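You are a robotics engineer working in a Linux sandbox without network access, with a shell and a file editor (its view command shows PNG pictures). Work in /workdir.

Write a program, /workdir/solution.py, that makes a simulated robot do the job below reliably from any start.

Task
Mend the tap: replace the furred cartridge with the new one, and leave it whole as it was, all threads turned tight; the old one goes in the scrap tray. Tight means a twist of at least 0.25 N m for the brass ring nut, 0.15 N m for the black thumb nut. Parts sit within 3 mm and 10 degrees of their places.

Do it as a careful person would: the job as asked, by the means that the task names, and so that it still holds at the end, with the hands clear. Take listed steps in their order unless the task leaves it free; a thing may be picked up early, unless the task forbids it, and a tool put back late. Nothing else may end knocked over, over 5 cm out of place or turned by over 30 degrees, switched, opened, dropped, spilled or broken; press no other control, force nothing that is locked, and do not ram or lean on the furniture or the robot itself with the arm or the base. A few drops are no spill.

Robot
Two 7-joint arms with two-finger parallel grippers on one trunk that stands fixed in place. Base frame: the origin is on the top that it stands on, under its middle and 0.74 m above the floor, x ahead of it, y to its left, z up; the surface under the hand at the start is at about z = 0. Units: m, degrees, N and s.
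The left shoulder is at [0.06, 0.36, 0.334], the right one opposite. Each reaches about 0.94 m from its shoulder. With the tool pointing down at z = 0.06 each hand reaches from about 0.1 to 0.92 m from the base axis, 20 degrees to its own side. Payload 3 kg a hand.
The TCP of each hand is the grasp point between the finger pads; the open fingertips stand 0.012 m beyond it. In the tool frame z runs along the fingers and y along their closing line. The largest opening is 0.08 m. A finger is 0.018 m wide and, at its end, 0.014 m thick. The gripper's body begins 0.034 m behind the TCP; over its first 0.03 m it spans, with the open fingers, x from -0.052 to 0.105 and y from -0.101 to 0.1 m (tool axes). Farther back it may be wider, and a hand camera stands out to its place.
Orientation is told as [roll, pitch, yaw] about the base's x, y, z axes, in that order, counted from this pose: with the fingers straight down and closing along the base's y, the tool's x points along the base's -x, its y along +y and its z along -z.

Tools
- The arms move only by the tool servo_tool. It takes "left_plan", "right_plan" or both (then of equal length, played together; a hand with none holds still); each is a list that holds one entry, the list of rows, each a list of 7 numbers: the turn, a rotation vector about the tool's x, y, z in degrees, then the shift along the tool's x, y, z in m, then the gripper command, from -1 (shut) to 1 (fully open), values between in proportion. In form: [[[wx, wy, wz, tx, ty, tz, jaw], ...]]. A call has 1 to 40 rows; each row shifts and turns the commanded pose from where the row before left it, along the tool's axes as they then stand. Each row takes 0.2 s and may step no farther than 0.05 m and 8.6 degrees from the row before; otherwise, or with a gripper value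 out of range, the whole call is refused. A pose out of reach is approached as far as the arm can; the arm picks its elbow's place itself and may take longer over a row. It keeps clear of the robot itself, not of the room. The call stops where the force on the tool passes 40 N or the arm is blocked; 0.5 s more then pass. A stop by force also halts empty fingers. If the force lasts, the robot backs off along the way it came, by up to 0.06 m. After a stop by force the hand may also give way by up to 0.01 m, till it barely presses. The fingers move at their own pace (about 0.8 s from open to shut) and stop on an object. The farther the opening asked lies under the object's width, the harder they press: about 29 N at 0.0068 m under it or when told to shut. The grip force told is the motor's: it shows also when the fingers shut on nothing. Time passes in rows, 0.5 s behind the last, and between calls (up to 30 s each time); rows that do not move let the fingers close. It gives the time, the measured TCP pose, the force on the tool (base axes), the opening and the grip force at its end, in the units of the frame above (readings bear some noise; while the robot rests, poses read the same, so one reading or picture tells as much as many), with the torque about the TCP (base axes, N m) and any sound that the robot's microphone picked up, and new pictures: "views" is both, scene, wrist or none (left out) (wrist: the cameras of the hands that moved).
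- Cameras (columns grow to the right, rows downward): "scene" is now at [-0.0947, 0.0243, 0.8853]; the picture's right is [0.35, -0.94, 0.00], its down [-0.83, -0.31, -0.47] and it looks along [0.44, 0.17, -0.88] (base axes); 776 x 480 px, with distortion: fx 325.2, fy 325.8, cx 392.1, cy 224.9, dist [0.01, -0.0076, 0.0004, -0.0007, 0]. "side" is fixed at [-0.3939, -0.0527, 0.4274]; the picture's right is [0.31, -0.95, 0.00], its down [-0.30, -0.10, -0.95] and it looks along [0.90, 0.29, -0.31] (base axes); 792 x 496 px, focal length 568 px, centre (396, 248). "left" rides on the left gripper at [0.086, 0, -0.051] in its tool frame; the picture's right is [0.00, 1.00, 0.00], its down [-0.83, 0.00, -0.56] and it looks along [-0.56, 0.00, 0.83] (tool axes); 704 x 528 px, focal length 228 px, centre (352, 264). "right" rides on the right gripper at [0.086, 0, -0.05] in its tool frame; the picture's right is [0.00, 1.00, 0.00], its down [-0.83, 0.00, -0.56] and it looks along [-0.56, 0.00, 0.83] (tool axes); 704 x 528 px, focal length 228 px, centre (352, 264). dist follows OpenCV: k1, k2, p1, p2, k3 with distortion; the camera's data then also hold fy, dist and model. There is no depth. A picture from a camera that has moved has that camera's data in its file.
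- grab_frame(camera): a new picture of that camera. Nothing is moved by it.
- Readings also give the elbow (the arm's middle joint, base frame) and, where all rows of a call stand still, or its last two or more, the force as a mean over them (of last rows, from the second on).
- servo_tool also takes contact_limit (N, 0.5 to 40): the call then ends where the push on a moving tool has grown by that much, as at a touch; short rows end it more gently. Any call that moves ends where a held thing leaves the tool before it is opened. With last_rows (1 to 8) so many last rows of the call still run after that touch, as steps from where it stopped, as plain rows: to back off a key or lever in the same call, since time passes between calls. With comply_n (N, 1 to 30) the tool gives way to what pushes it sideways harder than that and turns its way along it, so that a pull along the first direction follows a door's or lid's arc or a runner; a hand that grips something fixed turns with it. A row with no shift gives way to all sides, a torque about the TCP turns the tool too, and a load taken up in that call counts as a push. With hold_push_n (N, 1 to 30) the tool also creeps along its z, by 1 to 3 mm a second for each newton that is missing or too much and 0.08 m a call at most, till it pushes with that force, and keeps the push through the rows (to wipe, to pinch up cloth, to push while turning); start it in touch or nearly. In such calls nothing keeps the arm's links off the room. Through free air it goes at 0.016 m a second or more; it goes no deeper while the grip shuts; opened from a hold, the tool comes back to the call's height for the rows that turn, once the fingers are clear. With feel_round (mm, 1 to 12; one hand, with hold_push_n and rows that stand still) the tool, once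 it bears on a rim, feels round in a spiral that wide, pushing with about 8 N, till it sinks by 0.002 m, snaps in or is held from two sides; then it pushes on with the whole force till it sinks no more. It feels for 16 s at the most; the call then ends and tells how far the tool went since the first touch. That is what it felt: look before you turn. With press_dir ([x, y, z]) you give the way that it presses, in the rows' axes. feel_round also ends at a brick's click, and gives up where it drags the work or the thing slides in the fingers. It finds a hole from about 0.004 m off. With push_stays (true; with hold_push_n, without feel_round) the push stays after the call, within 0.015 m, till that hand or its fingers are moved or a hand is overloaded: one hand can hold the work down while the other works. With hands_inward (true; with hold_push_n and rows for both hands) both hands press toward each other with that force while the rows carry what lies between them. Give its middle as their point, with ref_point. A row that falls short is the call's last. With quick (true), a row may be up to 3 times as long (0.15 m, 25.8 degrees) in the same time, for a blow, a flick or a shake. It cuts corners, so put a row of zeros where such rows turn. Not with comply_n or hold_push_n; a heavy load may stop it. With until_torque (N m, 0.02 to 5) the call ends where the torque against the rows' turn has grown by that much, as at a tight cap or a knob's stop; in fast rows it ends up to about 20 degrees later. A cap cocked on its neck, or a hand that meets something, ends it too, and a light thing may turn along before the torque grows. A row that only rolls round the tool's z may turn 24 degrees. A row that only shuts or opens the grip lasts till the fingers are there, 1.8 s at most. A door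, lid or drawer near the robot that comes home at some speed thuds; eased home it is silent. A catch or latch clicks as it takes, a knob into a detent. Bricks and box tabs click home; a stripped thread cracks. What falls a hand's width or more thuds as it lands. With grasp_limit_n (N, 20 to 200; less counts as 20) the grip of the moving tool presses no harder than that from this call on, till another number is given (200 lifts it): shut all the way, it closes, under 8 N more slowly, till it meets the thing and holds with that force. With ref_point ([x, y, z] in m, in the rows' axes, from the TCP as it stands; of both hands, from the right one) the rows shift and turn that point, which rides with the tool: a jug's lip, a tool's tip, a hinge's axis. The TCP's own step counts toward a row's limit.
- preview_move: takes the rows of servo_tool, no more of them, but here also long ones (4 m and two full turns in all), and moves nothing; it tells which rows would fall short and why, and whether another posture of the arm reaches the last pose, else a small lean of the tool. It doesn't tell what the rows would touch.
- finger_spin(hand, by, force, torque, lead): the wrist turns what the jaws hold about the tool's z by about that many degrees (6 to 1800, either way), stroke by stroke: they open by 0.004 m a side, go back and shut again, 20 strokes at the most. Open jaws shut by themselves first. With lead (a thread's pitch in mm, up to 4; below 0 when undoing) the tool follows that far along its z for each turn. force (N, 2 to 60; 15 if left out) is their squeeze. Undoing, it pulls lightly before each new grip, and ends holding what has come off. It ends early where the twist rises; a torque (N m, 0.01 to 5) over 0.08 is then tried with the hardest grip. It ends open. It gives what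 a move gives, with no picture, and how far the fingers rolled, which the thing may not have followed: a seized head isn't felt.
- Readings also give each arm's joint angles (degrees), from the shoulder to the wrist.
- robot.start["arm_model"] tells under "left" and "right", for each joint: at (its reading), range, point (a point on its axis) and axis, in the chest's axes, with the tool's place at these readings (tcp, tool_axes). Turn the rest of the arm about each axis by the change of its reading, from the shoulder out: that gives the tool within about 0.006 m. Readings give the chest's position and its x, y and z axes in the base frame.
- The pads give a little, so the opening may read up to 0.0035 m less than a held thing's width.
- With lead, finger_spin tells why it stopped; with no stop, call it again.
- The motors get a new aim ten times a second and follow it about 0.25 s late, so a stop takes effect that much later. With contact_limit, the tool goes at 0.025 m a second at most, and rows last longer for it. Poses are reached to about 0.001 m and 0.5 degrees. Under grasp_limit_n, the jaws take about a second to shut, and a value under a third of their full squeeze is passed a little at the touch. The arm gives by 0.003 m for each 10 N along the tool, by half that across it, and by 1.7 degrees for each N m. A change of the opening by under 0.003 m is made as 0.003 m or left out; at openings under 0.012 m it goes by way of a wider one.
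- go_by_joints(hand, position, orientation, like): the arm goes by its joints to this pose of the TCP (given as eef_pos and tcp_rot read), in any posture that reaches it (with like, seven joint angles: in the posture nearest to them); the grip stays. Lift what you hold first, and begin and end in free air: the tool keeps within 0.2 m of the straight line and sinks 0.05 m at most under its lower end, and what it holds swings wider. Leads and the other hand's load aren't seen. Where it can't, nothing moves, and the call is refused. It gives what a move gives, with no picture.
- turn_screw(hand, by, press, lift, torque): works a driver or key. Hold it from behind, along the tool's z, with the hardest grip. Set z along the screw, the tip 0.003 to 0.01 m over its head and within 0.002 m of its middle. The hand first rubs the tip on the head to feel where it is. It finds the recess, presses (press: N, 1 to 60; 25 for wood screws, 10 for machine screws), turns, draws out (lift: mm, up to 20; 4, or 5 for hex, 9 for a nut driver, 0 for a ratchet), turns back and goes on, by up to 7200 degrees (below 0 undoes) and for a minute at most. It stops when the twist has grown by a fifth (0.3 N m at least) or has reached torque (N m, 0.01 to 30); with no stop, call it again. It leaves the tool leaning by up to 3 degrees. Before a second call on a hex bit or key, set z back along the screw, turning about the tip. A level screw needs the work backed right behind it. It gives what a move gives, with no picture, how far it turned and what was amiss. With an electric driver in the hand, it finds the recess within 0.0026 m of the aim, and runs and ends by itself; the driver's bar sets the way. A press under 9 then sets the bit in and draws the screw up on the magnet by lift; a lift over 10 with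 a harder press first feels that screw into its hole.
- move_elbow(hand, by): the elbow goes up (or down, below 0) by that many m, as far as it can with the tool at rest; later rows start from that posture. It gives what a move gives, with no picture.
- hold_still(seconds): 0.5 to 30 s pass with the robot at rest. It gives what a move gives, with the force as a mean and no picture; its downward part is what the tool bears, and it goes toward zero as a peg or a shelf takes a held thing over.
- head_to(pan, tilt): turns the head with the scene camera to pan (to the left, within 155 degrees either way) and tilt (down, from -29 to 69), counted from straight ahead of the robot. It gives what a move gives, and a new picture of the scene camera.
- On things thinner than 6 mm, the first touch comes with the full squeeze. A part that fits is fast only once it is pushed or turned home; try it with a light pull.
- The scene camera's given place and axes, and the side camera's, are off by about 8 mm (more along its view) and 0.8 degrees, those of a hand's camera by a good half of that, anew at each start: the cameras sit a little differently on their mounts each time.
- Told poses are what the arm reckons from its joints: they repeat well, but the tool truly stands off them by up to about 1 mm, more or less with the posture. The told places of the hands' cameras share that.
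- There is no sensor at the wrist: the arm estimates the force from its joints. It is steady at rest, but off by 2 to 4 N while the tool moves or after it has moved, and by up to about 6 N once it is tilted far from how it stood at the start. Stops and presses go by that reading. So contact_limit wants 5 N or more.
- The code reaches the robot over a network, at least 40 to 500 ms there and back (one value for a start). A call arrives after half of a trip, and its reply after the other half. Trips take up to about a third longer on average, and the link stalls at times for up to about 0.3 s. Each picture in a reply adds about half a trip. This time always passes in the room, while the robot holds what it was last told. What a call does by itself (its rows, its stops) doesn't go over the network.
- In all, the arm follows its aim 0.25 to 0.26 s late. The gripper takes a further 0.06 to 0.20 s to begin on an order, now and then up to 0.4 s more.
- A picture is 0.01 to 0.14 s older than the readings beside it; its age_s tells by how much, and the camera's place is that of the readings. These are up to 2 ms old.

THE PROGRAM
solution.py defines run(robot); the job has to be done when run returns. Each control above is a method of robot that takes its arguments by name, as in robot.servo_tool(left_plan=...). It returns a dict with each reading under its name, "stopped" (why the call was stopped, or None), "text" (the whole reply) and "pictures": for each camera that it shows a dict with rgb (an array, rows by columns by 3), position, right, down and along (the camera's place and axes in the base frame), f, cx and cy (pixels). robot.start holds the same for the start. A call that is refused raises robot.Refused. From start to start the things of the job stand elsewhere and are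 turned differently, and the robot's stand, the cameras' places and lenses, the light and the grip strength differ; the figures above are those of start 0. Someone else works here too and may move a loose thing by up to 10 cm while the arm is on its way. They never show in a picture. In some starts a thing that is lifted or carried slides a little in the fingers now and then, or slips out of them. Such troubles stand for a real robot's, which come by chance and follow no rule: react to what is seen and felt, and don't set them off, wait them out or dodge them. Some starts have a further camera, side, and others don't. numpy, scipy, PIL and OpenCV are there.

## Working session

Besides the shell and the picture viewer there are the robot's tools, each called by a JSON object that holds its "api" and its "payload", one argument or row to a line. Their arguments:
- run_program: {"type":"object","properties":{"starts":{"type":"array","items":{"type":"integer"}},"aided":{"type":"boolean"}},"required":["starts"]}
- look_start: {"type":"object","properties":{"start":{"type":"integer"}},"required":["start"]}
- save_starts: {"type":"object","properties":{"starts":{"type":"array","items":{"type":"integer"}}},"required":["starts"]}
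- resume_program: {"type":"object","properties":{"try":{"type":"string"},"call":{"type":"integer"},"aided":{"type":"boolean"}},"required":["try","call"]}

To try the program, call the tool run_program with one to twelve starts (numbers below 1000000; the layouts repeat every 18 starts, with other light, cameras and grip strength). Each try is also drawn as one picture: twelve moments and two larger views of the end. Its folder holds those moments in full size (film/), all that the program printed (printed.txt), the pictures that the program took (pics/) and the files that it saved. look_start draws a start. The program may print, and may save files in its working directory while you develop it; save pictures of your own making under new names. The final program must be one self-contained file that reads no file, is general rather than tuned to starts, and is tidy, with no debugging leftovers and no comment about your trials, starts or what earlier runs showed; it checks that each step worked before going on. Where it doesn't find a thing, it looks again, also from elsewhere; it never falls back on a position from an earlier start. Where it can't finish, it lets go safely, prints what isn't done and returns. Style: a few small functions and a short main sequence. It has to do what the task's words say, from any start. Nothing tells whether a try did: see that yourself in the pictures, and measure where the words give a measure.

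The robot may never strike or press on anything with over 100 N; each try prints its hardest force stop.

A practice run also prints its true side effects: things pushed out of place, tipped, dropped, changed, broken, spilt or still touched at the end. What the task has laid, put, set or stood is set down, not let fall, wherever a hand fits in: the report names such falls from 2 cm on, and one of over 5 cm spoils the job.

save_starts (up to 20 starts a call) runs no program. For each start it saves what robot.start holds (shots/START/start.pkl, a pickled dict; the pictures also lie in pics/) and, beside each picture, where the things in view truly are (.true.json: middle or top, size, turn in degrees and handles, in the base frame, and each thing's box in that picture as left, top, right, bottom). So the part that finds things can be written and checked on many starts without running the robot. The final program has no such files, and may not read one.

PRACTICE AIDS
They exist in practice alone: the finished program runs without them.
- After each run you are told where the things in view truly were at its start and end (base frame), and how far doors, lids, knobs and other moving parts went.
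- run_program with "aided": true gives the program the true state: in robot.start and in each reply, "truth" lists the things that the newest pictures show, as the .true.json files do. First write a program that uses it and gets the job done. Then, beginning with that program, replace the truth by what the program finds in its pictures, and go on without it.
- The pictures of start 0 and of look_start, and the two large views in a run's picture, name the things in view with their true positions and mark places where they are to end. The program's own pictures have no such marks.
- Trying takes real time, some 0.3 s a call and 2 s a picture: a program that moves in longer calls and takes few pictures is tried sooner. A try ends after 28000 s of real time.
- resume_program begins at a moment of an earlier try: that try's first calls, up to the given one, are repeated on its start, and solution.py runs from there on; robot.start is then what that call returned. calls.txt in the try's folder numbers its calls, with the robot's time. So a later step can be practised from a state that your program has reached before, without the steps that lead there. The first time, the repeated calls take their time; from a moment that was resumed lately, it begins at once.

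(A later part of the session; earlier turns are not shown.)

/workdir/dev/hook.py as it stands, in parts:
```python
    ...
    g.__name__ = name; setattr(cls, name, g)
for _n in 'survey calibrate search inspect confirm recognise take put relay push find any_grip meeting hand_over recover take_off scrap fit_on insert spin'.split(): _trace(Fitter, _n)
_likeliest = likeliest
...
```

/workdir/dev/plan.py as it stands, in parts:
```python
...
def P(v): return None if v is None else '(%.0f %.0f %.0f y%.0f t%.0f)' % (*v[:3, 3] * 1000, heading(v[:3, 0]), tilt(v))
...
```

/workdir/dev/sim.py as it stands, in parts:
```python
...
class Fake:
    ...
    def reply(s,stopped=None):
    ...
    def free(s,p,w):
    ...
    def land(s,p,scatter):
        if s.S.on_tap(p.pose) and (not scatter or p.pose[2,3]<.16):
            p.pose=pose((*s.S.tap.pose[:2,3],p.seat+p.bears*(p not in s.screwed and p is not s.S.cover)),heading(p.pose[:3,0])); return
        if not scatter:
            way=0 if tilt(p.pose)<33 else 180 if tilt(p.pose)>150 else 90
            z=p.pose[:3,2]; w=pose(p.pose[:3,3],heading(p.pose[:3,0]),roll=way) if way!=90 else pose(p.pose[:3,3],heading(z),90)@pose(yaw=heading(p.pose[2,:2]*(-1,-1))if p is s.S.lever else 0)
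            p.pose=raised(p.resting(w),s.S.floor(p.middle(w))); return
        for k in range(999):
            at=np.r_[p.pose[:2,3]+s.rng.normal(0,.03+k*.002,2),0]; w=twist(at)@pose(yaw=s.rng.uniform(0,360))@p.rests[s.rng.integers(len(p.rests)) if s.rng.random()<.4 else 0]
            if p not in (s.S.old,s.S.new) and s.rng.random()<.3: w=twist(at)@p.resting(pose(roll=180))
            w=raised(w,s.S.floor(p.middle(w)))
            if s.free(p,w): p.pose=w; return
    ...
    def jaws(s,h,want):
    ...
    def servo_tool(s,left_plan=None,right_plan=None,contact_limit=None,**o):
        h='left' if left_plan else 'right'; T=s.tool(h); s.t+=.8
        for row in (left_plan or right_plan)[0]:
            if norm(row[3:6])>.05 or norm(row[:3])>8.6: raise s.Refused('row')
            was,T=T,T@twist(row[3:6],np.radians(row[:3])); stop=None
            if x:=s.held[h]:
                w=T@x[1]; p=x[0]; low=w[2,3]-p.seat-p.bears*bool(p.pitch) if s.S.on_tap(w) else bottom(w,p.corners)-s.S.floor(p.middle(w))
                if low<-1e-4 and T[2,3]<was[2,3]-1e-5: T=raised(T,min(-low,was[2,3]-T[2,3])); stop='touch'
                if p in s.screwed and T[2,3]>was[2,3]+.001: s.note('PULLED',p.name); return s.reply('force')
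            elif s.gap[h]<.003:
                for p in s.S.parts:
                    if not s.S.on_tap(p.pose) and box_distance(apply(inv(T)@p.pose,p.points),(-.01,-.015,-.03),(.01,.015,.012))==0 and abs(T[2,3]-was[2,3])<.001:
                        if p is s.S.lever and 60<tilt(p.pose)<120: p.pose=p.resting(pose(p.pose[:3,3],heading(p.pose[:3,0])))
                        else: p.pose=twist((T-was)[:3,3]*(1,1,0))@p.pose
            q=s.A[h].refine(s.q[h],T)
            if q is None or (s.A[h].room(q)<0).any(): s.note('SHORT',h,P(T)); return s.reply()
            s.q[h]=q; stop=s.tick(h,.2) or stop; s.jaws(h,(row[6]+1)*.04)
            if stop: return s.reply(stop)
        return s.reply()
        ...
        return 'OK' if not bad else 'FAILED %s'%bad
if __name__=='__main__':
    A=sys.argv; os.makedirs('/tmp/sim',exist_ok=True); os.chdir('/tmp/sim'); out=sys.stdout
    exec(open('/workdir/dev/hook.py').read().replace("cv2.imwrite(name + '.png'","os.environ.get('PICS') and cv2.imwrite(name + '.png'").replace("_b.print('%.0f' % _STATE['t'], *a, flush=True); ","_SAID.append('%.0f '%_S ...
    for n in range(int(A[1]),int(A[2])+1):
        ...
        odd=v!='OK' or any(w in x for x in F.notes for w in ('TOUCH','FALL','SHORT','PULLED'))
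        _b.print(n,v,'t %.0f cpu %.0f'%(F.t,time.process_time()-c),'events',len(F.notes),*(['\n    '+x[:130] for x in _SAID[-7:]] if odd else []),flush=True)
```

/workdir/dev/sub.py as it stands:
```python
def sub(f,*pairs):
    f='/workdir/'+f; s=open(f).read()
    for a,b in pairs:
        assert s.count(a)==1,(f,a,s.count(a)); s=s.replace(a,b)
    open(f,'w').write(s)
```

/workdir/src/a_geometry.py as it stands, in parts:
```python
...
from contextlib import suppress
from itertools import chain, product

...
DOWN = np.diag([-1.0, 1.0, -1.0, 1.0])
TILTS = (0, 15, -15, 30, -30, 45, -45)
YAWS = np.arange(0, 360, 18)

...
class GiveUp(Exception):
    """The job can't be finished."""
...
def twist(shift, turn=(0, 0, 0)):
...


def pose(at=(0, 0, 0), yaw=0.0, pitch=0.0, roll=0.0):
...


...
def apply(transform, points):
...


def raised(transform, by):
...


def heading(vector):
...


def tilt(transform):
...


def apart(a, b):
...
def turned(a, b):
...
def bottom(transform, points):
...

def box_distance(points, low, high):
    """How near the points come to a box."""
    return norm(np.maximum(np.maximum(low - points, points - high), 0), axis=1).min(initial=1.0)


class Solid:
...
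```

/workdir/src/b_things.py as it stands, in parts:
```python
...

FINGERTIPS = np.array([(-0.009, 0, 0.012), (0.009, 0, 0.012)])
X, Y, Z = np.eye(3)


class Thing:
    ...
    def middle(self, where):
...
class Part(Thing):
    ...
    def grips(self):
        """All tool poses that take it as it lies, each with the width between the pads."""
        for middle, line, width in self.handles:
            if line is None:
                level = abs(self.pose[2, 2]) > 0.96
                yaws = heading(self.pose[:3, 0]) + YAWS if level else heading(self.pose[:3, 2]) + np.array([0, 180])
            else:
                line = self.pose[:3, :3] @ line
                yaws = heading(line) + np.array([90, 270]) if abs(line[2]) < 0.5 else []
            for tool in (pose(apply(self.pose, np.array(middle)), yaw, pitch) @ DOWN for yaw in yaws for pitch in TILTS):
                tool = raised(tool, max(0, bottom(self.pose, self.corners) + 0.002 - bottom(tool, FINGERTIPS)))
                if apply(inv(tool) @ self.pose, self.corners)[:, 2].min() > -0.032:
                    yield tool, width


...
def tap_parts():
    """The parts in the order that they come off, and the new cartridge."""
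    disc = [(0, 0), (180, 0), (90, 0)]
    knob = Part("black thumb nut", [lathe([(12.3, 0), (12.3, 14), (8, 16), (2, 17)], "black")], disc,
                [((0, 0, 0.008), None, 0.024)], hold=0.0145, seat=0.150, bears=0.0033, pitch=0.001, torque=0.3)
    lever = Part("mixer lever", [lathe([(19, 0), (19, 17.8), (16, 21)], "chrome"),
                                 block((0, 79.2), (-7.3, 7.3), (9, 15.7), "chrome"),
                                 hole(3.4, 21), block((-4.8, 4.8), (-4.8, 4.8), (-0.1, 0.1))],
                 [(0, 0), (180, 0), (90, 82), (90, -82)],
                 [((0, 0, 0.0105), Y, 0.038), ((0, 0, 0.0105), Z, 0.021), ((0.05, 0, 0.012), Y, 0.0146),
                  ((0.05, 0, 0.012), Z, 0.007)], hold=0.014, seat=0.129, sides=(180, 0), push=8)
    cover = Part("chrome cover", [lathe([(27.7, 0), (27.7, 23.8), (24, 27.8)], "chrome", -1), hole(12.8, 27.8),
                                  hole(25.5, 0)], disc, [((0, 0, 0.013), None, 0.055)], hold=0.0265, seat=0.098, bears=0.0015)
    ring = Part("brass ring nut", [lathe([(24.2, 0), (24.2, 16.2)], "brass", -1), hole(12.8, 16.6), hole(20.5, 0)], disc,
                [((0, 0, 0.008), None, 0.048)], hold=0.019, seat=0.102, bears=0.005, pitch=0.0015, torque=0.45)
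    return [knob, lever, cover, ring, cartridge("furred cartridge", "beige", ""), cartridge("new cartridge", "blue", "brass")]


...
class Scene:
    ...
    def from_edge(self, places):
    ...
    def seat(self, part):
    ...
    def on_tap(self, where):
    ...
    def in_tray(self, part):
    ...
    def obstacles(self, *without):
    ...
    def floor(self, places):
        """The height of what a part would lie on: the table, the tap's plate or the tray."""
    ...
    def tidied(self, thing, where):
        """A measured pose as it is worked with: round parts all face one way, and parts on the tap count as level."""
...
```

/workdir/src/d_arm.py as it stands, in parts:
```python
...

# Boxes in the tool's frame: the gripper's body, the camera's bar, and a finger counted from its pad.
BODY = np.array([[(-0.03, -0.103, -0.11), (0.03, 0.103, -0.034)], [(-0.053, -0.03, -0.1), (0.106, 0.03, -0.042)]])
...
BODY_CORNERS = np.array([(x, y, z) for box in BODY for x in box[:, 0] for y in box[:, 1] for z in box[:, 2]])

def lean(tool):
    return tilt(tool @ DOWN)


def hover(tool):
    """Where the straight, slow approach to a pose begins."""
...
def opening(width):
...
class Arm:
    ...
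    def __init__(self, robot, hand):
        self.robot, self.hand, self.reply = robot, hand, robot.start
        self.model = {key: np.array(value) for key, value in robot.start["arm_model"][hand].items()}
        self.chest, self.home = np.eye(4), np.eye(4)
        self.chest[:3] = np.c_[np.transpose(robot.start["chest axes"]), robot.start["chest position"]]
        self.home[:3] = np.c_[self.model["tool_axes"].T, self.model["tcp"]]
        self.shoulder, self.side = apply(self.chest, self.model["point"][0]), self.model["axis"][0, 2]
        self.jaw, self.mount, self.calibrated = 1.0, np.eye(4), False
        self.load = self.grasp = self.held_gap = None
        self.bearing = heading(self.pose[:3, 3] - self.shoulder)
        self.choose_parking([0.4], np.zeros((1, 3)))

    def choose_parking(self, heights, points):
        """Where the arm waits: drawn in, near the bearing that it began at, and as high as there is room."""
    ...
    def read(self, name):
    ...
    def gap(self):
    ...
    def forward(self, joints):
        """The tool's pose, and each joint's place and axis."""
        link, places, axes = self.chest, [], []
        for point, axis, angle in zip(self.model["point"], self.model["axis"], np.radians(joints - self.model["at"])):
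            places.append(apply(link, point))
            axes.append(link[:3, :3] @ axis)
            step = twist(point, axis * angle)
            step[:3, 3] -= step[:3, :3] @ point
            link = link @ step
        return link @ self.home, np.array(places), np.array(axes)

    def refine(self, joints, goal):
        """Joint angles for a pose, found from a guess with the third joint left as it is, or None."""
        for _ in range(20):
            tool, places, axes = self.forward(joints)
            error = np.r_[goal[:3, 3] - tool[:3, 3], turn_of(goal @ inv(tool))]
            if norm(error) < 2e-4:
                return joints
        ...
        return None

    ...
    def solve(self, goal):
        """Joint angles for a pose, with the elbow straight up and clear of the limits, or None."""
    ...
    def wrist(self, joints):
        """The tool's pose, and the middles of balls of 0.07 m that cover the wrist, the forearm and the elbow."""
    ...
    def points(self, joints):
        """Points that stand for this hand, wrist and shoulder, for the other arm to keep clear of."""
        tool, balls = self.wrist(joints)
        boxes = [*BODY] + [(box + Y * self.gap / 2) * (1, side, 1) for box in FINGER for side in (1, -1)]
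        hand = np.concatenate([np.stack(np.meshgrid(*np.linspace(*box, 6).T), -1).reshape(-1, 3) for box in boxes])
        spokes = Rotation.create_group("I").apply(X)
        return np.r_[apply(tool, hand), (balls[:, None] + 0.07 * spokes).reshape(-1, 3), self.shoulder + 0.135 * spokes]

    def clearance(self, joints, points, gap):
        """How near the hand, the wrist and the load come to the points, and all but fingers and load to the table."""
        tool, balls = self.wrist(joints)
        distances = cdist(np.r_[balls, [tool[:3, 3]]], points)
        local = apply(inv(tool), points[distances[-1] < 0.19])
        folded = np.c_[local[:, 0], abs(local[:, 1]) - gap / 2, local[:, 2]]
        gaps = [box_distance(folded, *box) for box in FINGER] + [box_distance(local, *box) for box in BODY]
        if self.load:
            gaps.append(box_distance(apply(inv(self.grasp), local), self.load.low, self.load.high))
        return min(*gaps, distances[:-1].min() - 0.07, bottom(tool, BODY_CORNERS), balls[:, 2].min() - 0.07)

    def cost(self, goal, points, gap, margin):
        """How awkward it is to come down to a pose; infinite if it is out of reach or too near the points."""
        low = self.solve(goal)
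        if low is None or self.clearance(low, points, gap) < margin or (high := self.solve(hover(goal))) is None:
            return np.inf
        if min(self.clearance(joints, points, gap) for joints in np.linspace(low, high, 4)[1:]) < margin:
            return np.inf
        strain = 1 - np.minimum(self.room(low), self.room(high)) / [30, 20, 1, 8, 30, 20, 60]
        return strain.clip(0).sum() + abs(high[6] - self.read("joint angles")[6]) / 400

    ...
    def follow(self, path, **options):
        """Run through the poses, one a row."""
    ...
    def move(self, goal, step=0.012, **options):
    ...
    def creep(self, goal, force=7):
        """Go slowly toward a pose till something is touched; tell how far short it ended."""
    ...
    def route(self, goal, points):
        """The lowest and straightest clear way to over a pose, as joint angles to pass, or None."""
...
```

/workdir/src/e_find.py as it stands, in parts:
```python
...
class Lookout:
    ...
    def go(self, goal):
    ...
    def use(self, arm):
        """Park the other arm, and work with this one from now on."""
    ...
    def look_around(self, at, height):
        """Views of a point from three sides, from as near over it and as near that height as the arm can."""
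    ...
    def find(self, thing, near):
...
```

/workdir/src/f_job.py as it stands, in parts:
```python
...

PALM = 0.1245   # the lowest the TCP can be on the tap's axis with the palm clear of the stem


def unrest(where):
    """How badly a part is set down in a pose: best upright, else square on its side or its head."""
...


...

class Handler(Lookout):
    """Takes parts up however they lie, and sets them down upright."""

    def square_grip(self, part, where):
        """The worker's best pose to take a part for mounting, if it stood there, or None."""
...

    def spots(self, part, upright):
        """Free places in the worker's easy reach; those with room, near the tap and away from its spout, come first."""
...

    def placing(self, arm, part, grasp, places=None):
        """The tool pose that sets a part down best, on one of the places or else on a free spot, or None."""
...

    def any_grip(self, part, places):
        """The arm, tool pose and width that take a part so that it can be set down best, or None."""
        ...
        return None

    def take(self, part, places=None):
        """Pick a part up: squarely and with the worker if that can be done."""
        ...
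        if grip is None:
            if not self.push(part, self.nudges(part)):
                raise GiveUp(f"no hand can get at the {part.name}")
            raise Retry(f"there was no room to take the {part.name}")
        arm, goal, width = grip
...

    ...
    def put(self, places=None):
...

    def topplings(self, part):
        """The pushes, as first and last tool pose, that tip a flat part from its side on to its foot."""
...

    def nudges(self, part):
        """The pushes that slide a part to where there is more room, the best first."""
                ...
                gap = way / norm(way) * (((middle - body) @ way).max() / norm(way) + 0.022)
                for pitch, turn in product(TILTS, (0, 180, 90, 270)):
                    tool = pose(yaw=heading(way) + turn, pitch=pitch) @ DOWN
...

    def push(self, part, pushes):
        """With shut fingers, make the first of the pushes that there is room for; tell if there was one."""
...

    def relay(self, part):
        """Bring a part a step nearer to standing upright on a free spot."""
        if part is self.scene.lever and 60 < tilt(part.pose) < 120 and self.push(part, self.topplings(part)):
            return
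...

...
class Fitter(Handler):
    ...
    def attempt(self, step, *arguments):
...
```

```bash
cd /workdir && python3 - <<'EOF'
exec(open('dev/sub.py').read())
sub('dev/sim.py',("way=0 if tilt(p.pose)<33 else 180 if tilt(p.pose)>150 else 90","tip=32 if p.high[2]>.05 else 52; way=0 if tilt(p.pose)<tip else 180 if tilt(p.pose)>128 else 90"))
EOF
cat > dev/drop.py <<'EOF'
"""Dropped-part practice with true poses for sight. drop.py first last [sigma] ; V=1 logs"""
exec(open('/workdir/dev/sim.py').read().replace("if __name__=='__main__':","if 0:"))
from collections import Counter
import builtins as _b
A=sys.argv; sigma=float((A[3:]+[.09])[0]); C=Counter(); SAID=[]
def print(*a): SAID.append(' '.join(map(str,a))); os.environ.get('V') and _b.print('   !!',*a)
class Stub(Fitter):
    def true(s,t): return s.scene.tidied(t,s.robot.S.things[s.scene.things.index(t)].pose.copy())
    def look(s): return None
    def calibrate(s): s.arm.calibrated=True
    def check_grasp(s): pass
    def confirm(s,t): w=s.true(t); t.pose=w if apart(w,t.pose)<.015 and turned(w,t.pose)<20 else None; return t.pose is not None
    def inspect(s,t,at): t.pose=None; s.look_around(at,at[2]+max(.12,t.high[2]+.07)); t.pose=s.true(t); return True
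    def search(s,t,near): s.arm.load or s.use(s.worker); s.inspect(t,s.true(t)[:3,3])
if os.environ.get('V'):
    def tr(n):
        f=getattr(Stub,n)
        def g(s,*a):
            r=f(s,*a); _b.print('  ',n,s.arm.hand,[P(x.pose) if isinstance(x,Thing) else '' for x in a],P(r) if isinstance(r,np.ndarray) else (r[0].hand,P(r[1]),r[2]) if n=='any_grip' and r else bool(r)); return r
        setattr(Stub,n,g)
    for n in 'any_grip push placing meeting inspect'.split(): tr(n)
for n in range(int(A[1]),int(A[2])+1):
    F=Fake(n,0,0); rng=F.rng; J=Stub(F); S=J.scene; W=F.S; F.screwed={W.ring}; S.table,S.sides=W.table,W.sides
    k=int(rng.choice(6,p=[.2,.25,.2,.2,.05,.1])); a=J.arm=J.worker=J.arms[F.J.worker.hand=='right']
    for t,w in zip(S.things,W.things): t.pose=w.pose
    for arm in J.arms: arm.choose_parking((0.62,0.56,0.5),S.obstacles()); F.q[arm.hand]=arm.solve(arm.parking); arm.calibrated=True
    for p in S.parts[:min(k,4)]:
        g=J.square_grip(p,p.pose); grasp=inv(g)@p.pose; p.pose=None; p.pose=S.tidied(p,J.placing(a,p,grasp)@grasp)
    if k==5: S.old.pose=raised(S.tray.pose,.004)
    for t,w in zip(S.things,W.things): w.pose=t.pose
    if k>=3: F.screwed=set()
    F.q[a.hand]=a.solve(pose(S.tap.pose[:3,3]+.24*Z,heading(S.tap.pose[:3,3]-a.shoulder))@DOWN)
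    for arm in J.arms: arm.reply=F.reply()
    p,w=S.parts[k],W.parts[k]; w.pose=None
    while True:
        at=S.tap.pose[:3,3]+np.r_[rng.normal(0,sigma,2),0]; way=rng.choice([0,90,180],p=[.3,.7,0] if k>3 else [.5,.2,.3])
        rests=[r for r in p.rests if abs(tilt(r)-way)<20]; t=twist(at)@pose(yaw=rng.uniform(0,360))@rests[rng.integers(len(rests))]; t=raised(t,W.floor(p.middle(t)))
        if F.free(w,t): break
    w.pose=t; p.pose=J.true(p); SAID.clear(); c=time.process_time()
    try: J.attempt(J.scrap if k==4 else J.fit_on,p); v='OK' if (W.in_tray(w) if k==4 else apart(w.pose,W.seat(w))<.003) else 'WRONG'
    except GiveUp as e: v=str(e)[:22]
    except Exception: v='CRASH '+traceback.format_exc()[-500:]
    odd=[x[:70] for x in F.notes if x.split()[1] in ('TOUCH','FALL','SHORT','PULLED')]; C[v[:12]+'*'*bool(odd)]+=1
    if v!='OK' or odd: _b.print(n,a.hand[0],p.name,P(inv(S.tap.pose)@t),'->',P(inv(S.tap.pose)@w.pose),v,'cpu %.0f'%(time.process_time()-c),odd[:1],[x[14:40] for x in SAID[-1:]],flush=True)
_b.print(dict(C))
EOF
(timeout 560 python3 dev/drop.py 0 49 > /tmp/s1.txt 2>&1 & timeout 560 python3 dev/drop.py 50 99 > /tmp/s2.txt 2>&1; wait); cat /tmp/s1.txt /tmp/s2.txt | cut -c1-210
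```

```text
0 l chrome cover (-32 -49 18 y68 t0) -> (-32 -49 18 y68 t0) no hand can get at the cpu 5 [] []
1 l chrome cover (-146 18 28 y-144 t180) -> (51 86 400 y-45 t90) there is no place for  cpu 63 [] []
2 l mixer lever (-42 82 0 y-14 t0) -> (-54 81 0 y-14 t0) no hand can get at the cpu 12 [] ['there was no room to take ']
3 r black thumb nut (-189 -136 12 y-165 t90) -> (-270 -240 12 y-165 t90) too much went wrong cpu 147 [] ['there is no free way for t']
5 l brass ring nut (100 -68 0 y154 t0) -> (100 -68 0 y154 t0) no hand can get at the cpu 6 [] []
6 r chrome cover (77 114 28 y-132 t180) -> (-42 16 300 y-135 t90) there is no place for  cpu 54 [] []
7 l chrome cover (63 -98 0 y-40 t0) -> (54 -80 0 y-40 t0) no hand can get at the cpu 140 [] ['there was no room to take ']
9 l furred cartridge (90 121 18 y-24 t90) -> (90 121 18 y-24 t90) too much went wrong cpu 35 [] ['there was no room to take ']
50 l brass ring nut (97 -74 0 y-180 t0) -> (157 -83 97 y-180 t0) there is no place for  cpu 72 [] ['there was no room to take ']
51 r new cartridge (-45 -34 18 y-77 t0) -> (-45 -34 18 y-77 t0) no hand can get at the cpu 283 [] []
54 l mixer lever (33 -40 39 y80 t180) -> (33 -40 39 y80 t180) no hand can get at the cpu 4 [] []
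56 l brass ring nut (-134 -93 17 y151 t180) -> (51 86 350 y-45 t90) there is no place for  cpu 51 [] []
```

```bash
cd /workdir && cp -r src old/src_019 && python3 - <<'EOF'
exec(open('dev/sub.py').read())
sub('src/a_geometry.py',
("TILTS = (0, 15, -15, 30, -30, 45, -45)\n","TILTS = sorted(range(-55, 56, 5), key=abs)\n"),
('''def box_distance(points, low, high):
    """How near the points come to a box."""
    return norm(np.maximum(np.maximum(low - points, points - high), 0), axis=1).min(initial=1.0)
''','''def box_distance(points, low, high):
    """How near the points come to a box."""
    outside = points - points.clip(low, high)
    return np.sqrt(np.einsum("pk,pk->p", outside, outside).min(initial=1.0))
'''))
sub('src/d_arm.py',
('''        self.shoulder, self.side =''','''        self.screws = np.zeros((7, 4, 4))
        self.screws[:, :3, :3] = np.cross(np.eye(3), self.model["axis"][:, None])
        self.screws[:, :3, 3] = np.cross(self.model["point"], self.model["axis"])
        self.shoulder, self.side ='''),
('''        link, places, axes = self.chest, [], []
        for point, axis, angle in zip(self.model["point"], self.model["axis"], np.radians(joints - self.model["at"])):
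            places.append(apply(link, point))
            axes.append(link[:3, :3] @ axis)
            step = twist(point, axis * angle)
            step[:3, 3] -= step[:3, :3] @ point
            link = link @ step
        return link @ self.home, np.array(places), np.array(axes)
''','''        angles = np.radians(joints - self.model["at"])[:, None, None]
        steps = np.eye(4) + np.sin(angles) * self.screws + (1 - np.cos(angles)) * self.screws @ self.screws
        links = np.array(list(accumulate(steps, np.matmul, initial=self.chest)))[1:]
        places, axes = [np.einsum("jik,jk->ji", links[:, :3, :3], self.model[key]) for key in ("point", "axis")]
        return links[-1] @ self.home, places + links[:, :3, 3], axes
'''),
('''        for _ in range(20):
            tool, places, axes''','''        for _ in range(14):
            tool, places, axes'''),
('''        tool, balls = self.wrist(joints)
        boxes =''','''        tool, balls = self.wrist(joints)
        balls = np.r_[balls, self.shoulder + np.outer((-0.07, 0, 0.07), self.forward(joints)[2][1])]
        boxes ='''),
(''', (balls[:, None] + 0.07 * spokes).reshape(-1, 3), self.shoulder + 0.135 * spokes]''',''', (balls[:, None] + 0.07 * spokes).reshape(-1, 3)]'''),
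('''    def clearance(self, joints, points, gap):
        """How near the hand, the wrist and the load come to the points, and all but fingers and load to the table."""
        tool, balls = self.wrist(joints)
        distances = cdist(np.r_[balls, [tool[:3, 3]]], points)
        local = apply(inv(tool), points[distances[-1] < 0.19])
''','''    def hand_clearance(self, tool, points, gap):
        """How near the hand and its load come to the points, and the gripper's body to the table."""
        local = apply(inv(tool), points[cdist([tool[:3, 3] - 0.04 * tool[:3, 2]], points)[0] < 0.16])
'''),
('''        return min(*gaps, distances[:-1].min() - 0.07, bottom(tool, BODY_CORNERS), balls[:, 2].min() - 0.07)
''','''        return min(*gaps, bottom(tool, BODY_CORNERS))

    def clearance(self, joints, points, gap):
        """The same for all of the arm from the elbow on."""
        tool, balls = self.wrist(joints)
        return min(self.hand_clearance(tool, points, gap), cdist(balls, points).min() - 0.07, balls[:, 2].min() - 0.07)
'''),
('''        low = self.solve(goal)
        if low is None or self.clearance(low, points, gap) < margin or (high := self.solve(hover(goal))) is None:
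            return np.inf
        if min(self.clearance(joints, points, gap) for joints in np.linspace(low, high, 4)[1:]) < margin:
            return np.inf
''','''        if self.hand_clearance(goal, points, gap) < margin or (low := self.solve(goal)) is None:
            return np.inf
        high = self.solve(hover(goal))
        if high is None or any(self.clearance(joints, points, gap) < margin for joints in np.linspace(low, high, 5)):
            return np.inf
'''))
sub('src/a_geometry.py',("from itertools import chain, product","from itertools import accumulate, chain, islice, product"))
s=open('src/f_job.py').read()
a=s.index('def unrest('); b=s.index('class Handler')
s=s[:a]+'''def unrest(part, where):
    """How badly a part is set down in a pose: best so that it ends upright, else square on its side or its head."""
    steady = 0.85 * np.degrees(np.arctan2(part.high[1], part.high[2] / 2))
    return tilt(where) if tilt(where) < steady else 90 + abs((tilt(where) + 45) % 90 - 45)


def landings(part, grasp):
    """The tool poses that set a part down on the base frame's origin, the most upright first."""
    load, tips, body = [(LEANS[:, 2, :3] @ points.T).min(1) for points in (apply(grasp, part.corners), FINGERTIPS, BODY_CORNERS)]
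    low = np.minimum(load, tips - 0.001)
    tools = LEANS.copy()
    tools[:, :3, 3] = np.c_[-(LEANS @ grasp)[:, :2, 3], -low]
    return sorted(tools[body - low > 0.006], key=lambda tool: unrest(part, tool @ grasp))


'''+s[b:]
a=s.index('    def spots('); b=s.index('    def take(')
s=s[:a]+'''    def spots(self, arm, part, upright):
        """Free places for an arm in the worker's easy reach. Best are those with room, near the tap, away from its spout."""
        scene, places = self.scene, self.scene.table
        reach, own_reach = [norm(places[:, :2] - hand.shoulder[:2], axis=1) for hand in (self.worker, arm)]
        free, roomy = [KDTree(scene.obstacles(*without)[:, :2]).query(places[:, :2])[0] for without in ([part], scene.parts)]
        offsets = apply(inv(scene.tap.pose), places)
        merit = (6 * np.minimum(roomy, scene.from_edge(places)).clip(max=0.13) - norm(offsets, axis=1)
                 + 20 * free.clip(max=0.05 + part.high[0] if upright else 0.12)
                 - 0.3 * (offsets[:, 0] / norm(offsets, axis=1).clip(0.01)).clip(0))
        usable = (places[:, 0] > 0.18) & (np.minimum(reach, own_reach) > 0.36) & (reach < 0.72) & (own_reach < 0.78)
        best = places[usable][np.argsort(-merit[usable])]
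        return best[np.sort(np.unique((best / 0.05).round(), axis=0, return_index=True)[1])][:15]

    def placing(self, arm, part, grasp, places=None):
        """The tool pose that sets a part down best, on one of the places or else on a free spot, or None."""
        points, free = self.obstacles(arm, part), places is None
        for tool in landings(part, grasp)[::2]:
            upright = tilt(tool @ grasp) < 1
            for place in self.spots(arm, part, upright) if free else places:
                goals = [pose(place, yaw) @ tool for yaw in YAWS]
                # What is left lying is taken up best from the side.
                outward = (place - self.worker.shoulder) * (1, 1, 0)
                costs = [arm.cost(goal, points, opening(part.width), 0.005) + 2 * abs(outward @ (goal @ grasp)[:3, 2])
                         for goal in goals]
                for k in np.argsort(costs)[:3]:
                    if costs[k] < 2.5 and not (free and upright and self.square_grip(part, goals[k] @ grasp) is None):
                        if not arm.load or arm.route(hover(goals[k]), points):
                            return goals[k]
        return None

    def any_grip(self, part, places):
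        """The arm, tool pose and width that take a part so that it can be set down best, or None."""
        points, options = {arm: self.obstacles(arm, part) for arm in self.arms}, []
        for goal, width in part.grips():
            room = self.worker.hand_clearance(goal, points[self.worker], opening(width))
            grasp = inv(goal) @ part.pose
            if room > 0.001 and (tools := landings(part, grasp)):
                # A part on its head is passed from hand to hand, so its main handle should stay free.
                wrong_handle = (width == part.width) == (tilt(part.pose) > 150)
                drawback = unrest(part, tools[0] @ grasp) / 15 + lean(goal) / 30 + 2 * wrong_handle - 300 * min(room, 0.007)
                options += [(drawback + 2 * (arm is not self.worker), arm, goal, width) for arm in self.arms]
        costed = ((drawback + arm.cost(goal, points[arm], opening(width), 0.001), arm, goal, width)
                  for drawback, arm, goal, width in sorted(options, key=lambda option: option[0]))
        for _, arm, goal, width in sorted(islice((option for option in costed if option[0] < np.inf), 12), key=lambda option: option[0]):
            if self.placing(arm, part, inv(goal) @ part.pose, places) is not None:
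                return arm, goal, width
        return None

'''+s[b:]
s=s.replace("PALM = 0.1245","LEANS = np.array([pose(pitch=pitch) @ DOWN for pitch in TILTS])\nPALM = 0.1245").replace("product(TILTS, (0, 180, 90, 270))","product(sorted(range(-50, 51, 10), key=abs), (0, 180, 90, 270))")
open('src/f_job.py','w').write(s)
sub('src/b_things.py',("heading(self.pose[:3, 0]) + YAWS if level","heading(self.pose[:3, 0]) + np.arange(0, 360, 10) if level"))
EOF
(timeout 400 python3 dev/drop.py 0 49 > /tmp/s1.txt 2>&1 & timeout 400 python3 dev/drop.py 50 99 > /tmp/s2.txt 2>&1; wait); cat /tmp/s1.txt /tmp/s2.txt | cut -c1-210
```

```text
2 l mixer lever (-42 82 0 y-14 t0) -> (-54 81 0 y-14 t0) no hand can get at the cpu 4 [] ['there was no room to take ']
5 l brass ring nut (100 -68 0 y154 t0) -> (100 -68 0 y154 t0) no hand can get at the cpu 3 [] []
9 l furred cartridge (90 121 18 y-24 t90) -> (-36 90 18 y-24 t90) too much went wrong cpu 9 ['18 TOUCH right (366 71 17 y-18 t160) 0.0'] ['there was no room to take ']
13 r furred cartridge (-257 -135 0 y-2 t0) -> (-257 -135 0 y-2 t0) no hand can get at the cpu 2 [] []
19 l mixer lever (-90 37 0 y-113 t0) -> (-83 -6 0 y-113 t0) no hand can get at the cpu 4 [] ['there was no room to take ']
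22 l mixer lever (159 6 19 y135 t90) -> (159 6 0 y135 t0) no hand can get at the cpu 1 [] ['there was no room to take ']
24 r mixer lever (96 -52 19 y-157 t90) -> (96 -52 0 y-157 t0) too much went wrong cpu 24 [] ['there was no room to take ']
25 l black thumb nut (34 34 18 y136 t0) -> (34 34 18 y136 t0) no hand can get at the cpu 2 [] []
26 r chrome cover (-266 -119 28 y158 t180) -> (-287 -125 28 y158 t180) no hand can get at the cpu 5 [] ['there was no room to take ']
28 r furred cartridge (74 -76 18 y84 t90) -> (74 -76 18 y84 t90) no hand can get at the cpu 1 [] []
29 l black thumb nut (65 -19 30 y174 t90) -> (65 -19 30 y174 t90) no hand can get at the cpu 1 [] []
36 l black thumb nut (-57 -35 18 y12 t0) -> (-57 -35 18 y12 t0) no hand can get at the cpu 3 [] []
40 l brass ring nut (116 -20 0 y24 t0) -> (116 -20 0 y24 t0) no hand can get at the cpu 2 [] []
41 l new cartridge (-30 -121 17 y1 t90) -> (122 16 426 y135 t90) too much went wrong cpu 11 ['59 SHORT left (300 130 414 y-180 t90)'] ['the left hand fell short.']
42 r brass ring nut (-114 -18 24 y-101 t90) -> (-114 -18 24 y-101 t90) no hand can get at the cpu 2 [] []
44 r black thumb nut (-26 -89 12 y-170 t90) -> (23 -72 12 y-170 t90) no hand can get at the cpu 13 [] ['there was no room to take ']
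46 r new cartridge (95 60 18 y-114 t90) -> (78 38 18 y-114 t90) no hand can get at the cpu 6 [] ['there was no room to take ']
{'OK': 33, 'no hand can ': 14, 'too much wen*': 2, 'too much wen': 1}
54 l mixer lever (33 -40 39 y80 t180) -> (33 -40 39 y80 t180) no hand can get at the cpu 1 [] []
59 l chrome cover (41 46 18 y-137 t0) -> (41 46 18 y-137 t0) no hand can get at the cpu 2 [] []
78 r mixer lever (-43 49 37 y-118 t90) -> (-43 49 37 y-118 t90) too much went wrong cpu 28 [] ['there was no room to take ']
81 l mixer lever (-4 95 19 y10 t90) -> (-53 87 0 y10 t0) no hand can get at the cpu 3 ['11 TOUCH left (381 115 16 y-36 t170) -0.0003919306946403994'] ['there was no room to take ']
88 l mixer lever (102 33 19 y-32 t90) -> (102 33 19 y-32 t90) no hand can get at the cpu 2 [] []
91 l mixer lever (-89 -5 21 y-68 t180) -> (-93 -7 21 y-68 t180) too much went wrong cpu 10 [] ['there was no room to take ']
94 l mixer lever (10 75 0 y179 t0) -> (29 78 0 y179 t0) no hand can get at the cpu 2 [] ['there was no room to take ']
99 l chrome cover (-78 136 28 y-12 t90) -> (-78 136 28 y-12 t90) no hand can get at the cpu 1 [] []
{'OK': 42, 'no hand can ': 5, 'too much wen': 2, 'no hand can *': 1}
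```

```bash
cd /workdir && python3 - <<'EOF'
exec(open('dev/sub.py').read())
sub('dev/drop.py',("for n in range(int(A[1]),int(A[2])+1):","""def diagnose(J,p):
    c=Counter(); best=-1
    for g,w in p.grips():
        pts=J.obstacles(J.worker,p); r=J.worker.hand_clearance(g,pts,opening(w)); c['all']+=1; best=max(best,r)
        c['narrow']+=J.worker.hand_clearance(g,pts,w+.008)>.001
        if r>.001:
            c['hand']+=1; c['land']+=bool(landings(p,inv(g)@p.pose))
            for a in J.arms:
                q=a.solve(g); pa=J.obstacles(a,p)
                if q is not None:
                    c[a.hand[0]+'ik']+=1; c[a.hand[0]+'clr']+=a.clearance(q,pa,opening(w))>.001; c[a.hand[0]+'hov']+=a.solve(hover(g)) is not None; c[a.hand[0]+'ok']+=a.cost(g,pa,opening(w),.001)<9
    _b.print('    ',{k:int(v) for k,v in c.items()},'best %.4f'%best)
for n in (range(int(A[1]),int(A[2])+1) if A[2]!='-' else map(int,A[1].split(','))):"""),
("SAID.clear(); c=","os.environ.get('D') and diagnose(J,p); SAID.clear(); c="))
EOF
D=1 python3 dev/drop.py 2,5,13,19,25,28,36,40,42,46,54,59,88,94,99 - | cut -c1-170
```

```text
     {'all': 66, 'narrow': 0} best 0.0000
2 l mixer lever (-42 82 0 y-14 t0) -> (-54 81 0 y-14 t0) no hand can get at the cpu 3 [] ['there was no room to take ']
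     {'all': 828, 'narrow': 0} best 0.0000
5 l brass ring nut (100 -68 0 y154 t0) -> (100 -68 0 y154 t0) no hand can get at the cpu 2 [] []
     {'all': 92, 'narrow': 2, 'hand': 2, 'land': 2, 'lik': 2, 'lclr': 1, 'lhov': 2, 'lok': 0, 'rik': 2, 'rclr': 2, 'rhov': 0, 'rok': 0} best 0.0023
13 r furred cartridge (-257 -135 0 y-2 t0) -> (-257 -135 0 y-2 t0) no hand can get at the cpu 2 [] []
     {'all': 66, 'narrow': 0} best 0.0006
19 l mixer lever (-90 37 0 y-113 t0) -> (-83 -6 0 y-113 t0) no hand can get at the cpu 5 [] ['there was no room to take ']
     {'all': 828, 'narrow': 0} best 0.0000
25 l black thumb nut (34 34 18 y136 t0) -> (34 34 18 y136 t0) no hand can get at the cpu 2 [] []
     {'all': 64, 'narrow': 0} best 0.0000
28 r furred cartridge (74 -76 18 y84 t90) -> (74 -76 18 y84 t90) no hand can get at the cpu 1 [] []
     {'all': 828, 'narrow': 0} best 0.0000
36 l black thumb nut (-57 -35 18 y12 t0) -> (-57 -35 18 y12 t0) no hand can get at the cpu 3 [] []
     {'all': 828, 'narrow': 0} best 0.0000
40 l brass ring nut (116 -20 0 y24 t0) -> (116 -20 0 y24 t0) no hand can get at the cpu 3 [] []
     {'all': 46, 'narrow': 0} best 0.0000
42 r brass ring nut (-114 -18 24 y-101 t90) -> (-114 -18 24 y-101 t90) no hand can get at the cpu 2 [] []
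     {'all': 64, 'narrow': 0} best 0.0000
46 r new cartridge (95 60 18 y-114 t90) -> (78 38 18 y-114 t90) no hand can get at the cpu 11 [] ['there was no room to take ']
     {'all': 66, 'narrow': 0} best 0.0000
54 l mixer lever (33 -40 39 y80 t180) -> (33 -40 39 y80 t180) no hand can get at the cpu 1 [] []
     {'all': 828, 'narrow': 9, 'hand': 9, 'land': 9, 'lik': 9, 'lclr': 0, 'lhov': 9, 'lok': 0, 'rik': 9, 'rclr': 0, 'rhov': 9, 'rok': 0} best 0.0067
59 l chrome cover (41 46 18 y-137 t0) -> (41 46 18 y-137 t0) no hand can get at the cpu 2 [] []
     {'all': 62, 'narrow': 0} best 0.0000
88 l mixer lever (102 33 19 y-32 t90) -> (102 33 19 y-32 t90) no hand can get at the cpu 2 [] []
     {'all': 66, 'narrow': 0} best 0.0000
94 l mixer lever (10 75 0 y179 t0) -> (29 78 0 y179 t0) no hand can get at the cpu 3 [] ['there was no room to take ']
     {'all': 46, 'narrow': 0} best 0.0000
99 l chrome cover (-78 136 28 y-12 t90) -> (-78 136 28 y-12 t90) no hand can get at the cpu 1 [] []
{'no hand can ': 15}
```

```bash
cd /workdir && cat dev/flip.py; grep -v '^ *[0-9]* *\. \|look v' runs/017_start*/log.txt | cut -d: -f2- | cut -c1-150 | grep -i 'hand_over\|!!!\|recognise \(mix\|brass\|chr\|black\)' | head -20; grep -n 'take_off\|scrap ' runs/019_start124/log.txt | cut -c1-100; awk 'NR<4 || ($2>560 && $2<600)' runs/019_start124/calls.txt | cut -c1-130 | head -24
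```

```text
# ---- practice: turn each part on its head, then let the program put it right
def _true_pose(f, p):
    f.look(); t = _STATE['truth'][p.name]; return t
def run(robot):
    f = Fitter(robot); s = f.scene; outer = [s.knob, s.lever, s.cover, s.ring]
    try:
        f.attempt(f.survey)
        for p in outer: f.attempt(f.take_off, p)
        for p in outer:
            f.use(f.other(f.worker))
            flip = twist((0, 0, p.high[2])) @ pose(roll=180)
            real, Fitter.check_on = Fitter.check_on, lambda self, thing: True
            p.pose = p.pose @ flip
            try: f.relay(p)
            except Retry as why:
                print('flip failed', why); Fitter.check_on = real; f.attempt(f.recover); continue
            Fitter.check_on = real
            believed = p.pose @ flip
            f.use(f.worker); f.inspect(p, believed[:3, 3] * (1, 1, 0))
            print('flipped', p.name, 'seen', _fmt(p.pose), _truth(p))
            if _STATE['truth'][p.name]['tilt'] > 170 and (p.pose is None or tilt(p.pose) < 170):
                p.pose = p.resting(believed); real, Fitter.check_on = Fitter.check_on, lambda self, thing: self.look() is not None
                try: f.take(p)
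                finally: Fitter.check_on = real
                f.hand_over(*f.meeting()); f.put()
            f.attempt(f.take_off, p)
            print('righted', _fmt(p), _truth(p))
    except (GiveUp, Retry) as why: print('GAVE UP', why)
    f.stand_clear()
  502  !!! flip failed the jaws did not get what they were to take
  522   hand_over (300.0 -157.1 200.0 y17 t90) (0.0 0.0 14.0 y-0 t180)
  532  !!! flip failed the right hand was stopped (stopped (right hand): the arm was blocked; the commanded pose is now the measured one)
  568    = recognise mixer lever (580.2 310.8 0.1 y-180 t0) share 0.71 TRUE [0.549, 0.311, 0.011] z[0.0, 0.021] y180.0 t0 cpu 13.0
  606   hand_over (300.0 -163.0 200.0 y0 t90) (0.0 0.0 26.5 y144 t180)
  614  !!! flip failed the right hand was stopped (stopped (right hand): the force on the tool passed its limit at 92 N (the readings are from after t
  651    = recognise chrome cover (430.3 460.4 0.1 y-135 t0) share 0.65 TRUE [0.43, 0.46, 0.014] z[0.0, 0.028] y-100.0 t0 cpu 7.0
  680   hand_over (300.0 -152.7 200.0 y0 t90) (0.0 0.0 19.0 y162 t180)
  691  !!! flip failed the right hand was stopped (stopped (right hand): the arm was blocked; the commanded pose is now the measured one)
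  722    = recognise brass ring nut (340.6 -19.0 0.1 y-135 t0) share 0.72 TRUE [0.34, -0.019, 0.009] z[0.0, 0.017] y9.0 t0 cpu 8.2
  480   hand_over (400.0 3.0 250.0 y81 t90) (0.0 0.0 14.5 y180 t180)
  483  !!! flip failed a move was refused (it found no way there; nothing moved)
  506    = recognise black thumb nut (379.1 172.0 0.0 y-45 t0) share 0.64 TRUE [0.379, 0.171, 0.009] z[0.0, 0.017] y-15.0 t0 cpu 2.9
  531   hand_over (450.0 -142.9 250.0 y-180 t90) (0.0 0.0 14.0 y180 t180)
  587   = recognise mixer lever (230.6 -7.1 21.1 y-125 t180) share 0.52 TRUE [0.212, -0.033, 0.011] z[0.0, 0.021] y-126.0 t180 cpu 11.7
  587  !!! flipped mixer lever seen (230.6 -7.1 21.1 y-125 t180) TRUE [0.212, -0.033, 0.011] z[0.0, 0.021] y-126.0 t180
  612    hand_over (450.0 -142.9 250.0 y-180 t90) (0.0 0.0 14.0 y180 t180)
  655  !!! righted mixer lever@(230.2 -7.6 0.1 y-126 t0) TRUE [0.212, -0.034, 0.011] z[0.0, 0.021] y-126.0 t0
  674   hand_over (400.0 13.0 250.0 y-180 t90) (0.0 -0.0 26.5 y36 t180)
  734   = recognise chrome cover (470.1 -217.4 27.9 y-45 t180) share 0.64 TRUE [0.469, -0.218, 0.014] z[0.0, 0.028] y45.0 t180 cpu 11.3
20:   45   search scrap tray [344, 215, 0]
27:   54    inspect scrap tray [148, 36, 0]
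37:   94     = recognise scrap tray (148.2 35.7 0.0 y45 t0) share 0.75  cpu 3.9
53:  130  take_off black thumb nut@(339.2 212.3 150.0 y-135 t0)
82:  308  take_off mixer lever@(339.2 212.3 129.0 y-135 t0)
100:  334  take_off chrome cover@(339.2 212.3 98.0 y-135 t0)
123:  369  take_off brass ring nut@(339.2 212.3 102.0 y-135 t0)
158:  537  scrap furred cartridge@(339.2 212.3 78.0 y-135 t0)
172:  557   = confirm scrap tray@(148.3 36.0 0.0 y45 t0)  share 0.78  cpu 0.3
1 9.4 s go_by_joints
2 13.2 s go_by_joints
3 13.3 s grab_frame
132 562.3 s servo_tool
133 563.5 s servo_tool
134 564.7 s servo_tool
135 567.2 s servo_tool
136 567.6 s grab_frame
137 570.6 s servo_tool
138 572.6 s go_by_joints
139 574.6 s go_by_joints
140 574.9 s grab_frame
141 580.1 s servo_tool
142 581.6 s servo_tool
143 585.0 s servo_tool
144 587.3 s go_by_joints
145 592.7 s servo_tool
146 593.9 s servo_tool
147 596.5 s servo_tool
```

```bash
cd /workdir && python3 - <<'EOF'
exec(open('dev/sub.py').read())
s=open('src/f_job.py').read()
a=s.index('    def topplings('); b=s.index('    def relay(')
s=s[:a]+'''    def ways_out(self, part):
        """The shifts that slide a part to where there is more room, the best first. On its side, it is tipped on to its foot."""
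        body, points = apply(part.pose, part.points), self.scene.obstacles(part)
        others, tall = KDTree(points), KDTree(points[points[:, 2] > 0.035, :2])
        ways = [length * pose(yaw=heading(part.pose[:3, 2]) + yaw)[:3, 0] for yaw in YAWS for length in (0.025, 0.05, 0.08)]
        ways = [way for way in ways if self.scene.from_edge(body + way).min() > 0.03
                and others.query(np.concatenate([body + way * share for share in (0.3, 0.65, 1)]) + 0.005 * Z)[0].min() > 0.004]
        tipping = 0.1 * part.pose[:3, 2] * (part.high[2] < 0.05)
        return sorted(ways, key=lambda way: tipping @ way / norm(way) - min(tall.query((body.mean(0) + way)[:2])[0], 0.12))

    def touches(self, part):
        """The poses in which shut fingers bear on a part's top, the most upright first."""
        body = apply(part.pose, part.points)
        top = body[body[:, 2] > body[:, 2].max() - 0.002]
        for lean_to, yaw, aside in product(LEANS, YAWS, (0, 0.7, -0.7)):
            tool = pose(yaw=yaw) @ lean_to
            tips, ahead = apply(tool, FINGERTIPS), pose(yaw=yaw)[:3, 0]
            point = top.mean(0) + aside * ahead * np.ptp(top @ ahead) / 2
            yield twist(point - tips[tips[:, 2].argmin()]) @ tool

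    def drag(self, part):
        """Press on a part with shut fingers and draw it away; tell whether there was room for that."""
        points, ways = {arm: self.obstacles(arm, part) for arm in self.arms}, self.ways_out(part)[:12]
        starts = ((arm, tool) for tool in self.touches(part) for arm in (self.worker, self.other(self.worker))
                  if arm.cost(tool, points[arm], 0, 0.002) < np.inf)
        for way, (arm, start) in product(ways, islice(starts, 30)):
            if all(arm.cost(twist(way * share) @ start, points[arm], 0, 0.002) < np.inf for share in (0.5, 1)):
                self.use(arm)
                arm.jaws(0)
                self.go(hover(start))
                arm.creep(start)
                path = [twist(way * share) @ arm.pose for share in np.linspace(-0.4, 1, 35).clip(0)]
                arm.follow(path, hold_push_n=6, press_dir=(-start[2, :3]).tolist())
                arm.move(hover(raised(arm.pose, 0.005)))
                arm.jaws(0.08)
                self.find(part, part.middle(part.pose) + way)
                return True
        return False

    def make_room(self, part):
        """Draw a part out of a tight place, or else take away a part that stands near it."""
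        scene = self.scene
        if bottom(part.pose, part.corners) < 0.07 and np.ptp(part.corners @ part.pose[2, :3]) < 0.07 and self.drag(part):
            return
        loose = [other for other in scene.parts if other is not part and not scene.on_tap(other.pose) and not scene.in_tray(other)]
        for other in sorted(loose, key=lambda other: apart(other.pose, part.pose)):
            if apart(other.pose, part.pose) < 0.2 and self.any_grip(other, None):
                self.take(other)
                return self.put()
        part.pose = None

'''+s[b:]
open('src/f_job.py','w').write(s)
sub('src/f_job.py',
('''            if not self.push(part, self.nudges(part)):
                raise GiveUp(f"no hand can get at the {part.name}")
''','''            self.make_room(part)
'''),
("self.push(part, self.topplings(part))","self.drag(part)"),
("0.05 + part.high[0] if upright","0.05 + part.high.max() if upright"))
sub('src/b_things.py',
("[((0, 0, 0.0105), Y, 0.038),","[((0, 0, 0.0105), None, 0.038),"),
('''                if apply(inv(tool) @ self.pose, self.corners)[:, 2].min() > -0.032:
                    yield tool, width
''','''                local = apply(inv(tool) @ self.pose, self.points)
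                if local[:, 2].min() > -0.032 and finger_distance(local, width + 0.008) > 0:
                    yield tool, width
'''),
('''FINGERTIPS = np.array([(-0.009, 0, 0.012), (0.009, 0, 0.012)])
X, Y, Z = np.eye(3)

''','''# In the tool's frame: boxes for the gripper's body and the camera's bar, and for a finger counted from its pad.
BODY = np.array([[(-0.03, -0.103, -0.11), (0.03, 0.103, -0.034)], [(-0.053, -0.03, -0.1), (0.106, 0.03, -0.042)]])
FINGER = np.array([[(-0.01, 0, -0.005), (0.01, 0.015, 0.012)], [(-0.011, 0, -0.034), (0.011, 0.027, -0.005)]])
BODY_CORNERS = np.array([(x, y, z) for box in BODY for x in box[:, 0] for y in box[:, 1] for z in box[:, 2]])
FINGERTIPS = np.array([(-0.009, 0, 0.012), (0.009, 0, 0.012)])
X, Y, Z = np.eye(3)


def finger_distance(points, gap):
    folded = np.c_[points[:, 0], abs(points[:, 1]) - gap / 2, points[:, 2]]
    return min(box_distance(folded, *box) for box in FINGER)

'''))
s=open('src/d_arm.py').read(); a=s.index("# Boxes in the tool's"); b=s.index('def lean(')
open('src/d_arm.py','w').write(s[:a]+s[b:])
sub('src/d_arm.py',('''        folded = np.c_[local[:, 0], abs(local[:, 1]) - gap / 2, local[:, 2]]
        gaps = [box_distance(folded, *box) for box in FINGER] + [box_distance''','''        gaps = [finger_distance(local, gap)] + [box_distance'''))
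s=open('dev/sim.py').read(); a=s.index("            elif s.gap[h]<.003:"); b=s.index("            q=s.A[h].refine(s.q[h],T)")
s=s[:a]+'''            elif s.gap[h]<.003 and 'press_dir' in o:
                d=(T-was)[:3,3]*(1,1,0)
                for p in s.S.parts:
                    if norm(d)>1e-4 and not s.S.on_tap(p.pose) and box_distance(apply(inv(T)@p.pose,p.points),(-.01,-.015,-.03),(.01,.015,.012))<.005:
                        n=p.pose[:3,2]@d/norm(d)
                        if p.high[2]<.05 and abs(n)>.6: p.pose=twist(.025*d/norm(d))@pose(p.pose[:3,3],heading(p.pose[:3,0]),roll=180*(n>0)); s.land(p,False); o.pop('press_dir',0)
                        else: p.pose=twist(d)@p.pose; s.land(p,False)
'''+s[b:]
open('dev/sim.py','w').write(s)
sub('dev/drop.py',("any_grip push placing","any_grip drag placing"))
sub('dev/hook.py',("relay push find","relay drag make_room find"))
EOF
(timeout 500 python3 dev/drop.py 0 49 > /tmp/s1.txt 2>&1 & timeout 500 python3 dev/drop.py 50 99 > /tmp/s2.txt 2>&1; wait); cat /tmp/s1.txt /tmp/s2.txt | cut -c1-210
```

```text
9 l furred cartridge (90 121 18 y-24 t90) -> (261 -12 22 y-96 t90) too much went wrong cpu 5 [] ['there was no room to take ']
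13 r furred cartridge (-257 -135 0 y-2 t0) -> (-257 -135 0 y-2 t0) too much went wrong cpu 11 [] ['there was no room to take ']
20 l mixer lever (115 -1 19 y72 t90) -> (0 0 129 y-0 t0) OK cpu 3 ['46 TOUCH left (354 442 54 y-72 t180) 0.0'] [' (354 442 54 y-72 t180) 0.']
25 l black thumb nut (34 34 18 y136 t0) -> (34 34 18 y136 t0) too much went wrong cpu 38 [] ['there was no room to take ']
28 r furred cartridge (74 -76 18 y84 t90) -> (260 -8 22 y101 t90) too much went wrong cpu 16 [] ['there was no room to take ']
29 l black thumb nut (65 -19 30 y174 t90) -> (65 -19 30 y174 t90) too much went wrong cpu 26 [] ['there was no room to take ']
36 l black thumb nut (-57 -35 18 y12 t0) -> (-60 -32 0 y12 t0) too much went wrong cpu 33 [] ['there was no room to take ']
40 l brass ring nut (116 -20 0 y24 t0) -> (116 -20 0 y24 t0) too much went wrong cpu 31 [] ['there was no room to take ']
41 l new cartridge (-30 -121 17 y1 t90) -> (122 16 426 y135 t90) too much went wrong cpu 14 ['59 SHORT left (300 130 414 y-180 t90)'] ['the left hand fell short.']
{'OK': 41, 'too much wen': 7, 'OK*': 1, 'too much wen*': 1}
54 l mixer lever (33 -40 39 y80 t180) -> (0 0 129 y-0 t0) OK cpu 10 ['18 SHORT left (248 324 75 y-90 t125)'] ['there was no room to take ']
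59 l chrome cover (41 46 18 y-137 t0) -> (51 51 0 y-137 t0) too much went wrong cpu 21 ['16 TOUCH right (383 146 58 y-72 t180) 0.0'] ['there was no room to take ']
88 l mixer lever (102 33 19 y-32 t90) -> (63 78 0 y-32 t0) too much went wrong cpu 24 [] ['there was no room to take ']
99 l chrome cover (-78 136 28 y-12 t90) -> (0 0 98 y-15 t0) OK cpu 2 ['11 TOUCH left (510 208 67 y-180 t180) 0.0'] ['there was no room to take ']
{'OK': 46, 'OK*': 2, 'too much wen*': 1, 'too much wen': 1}
```

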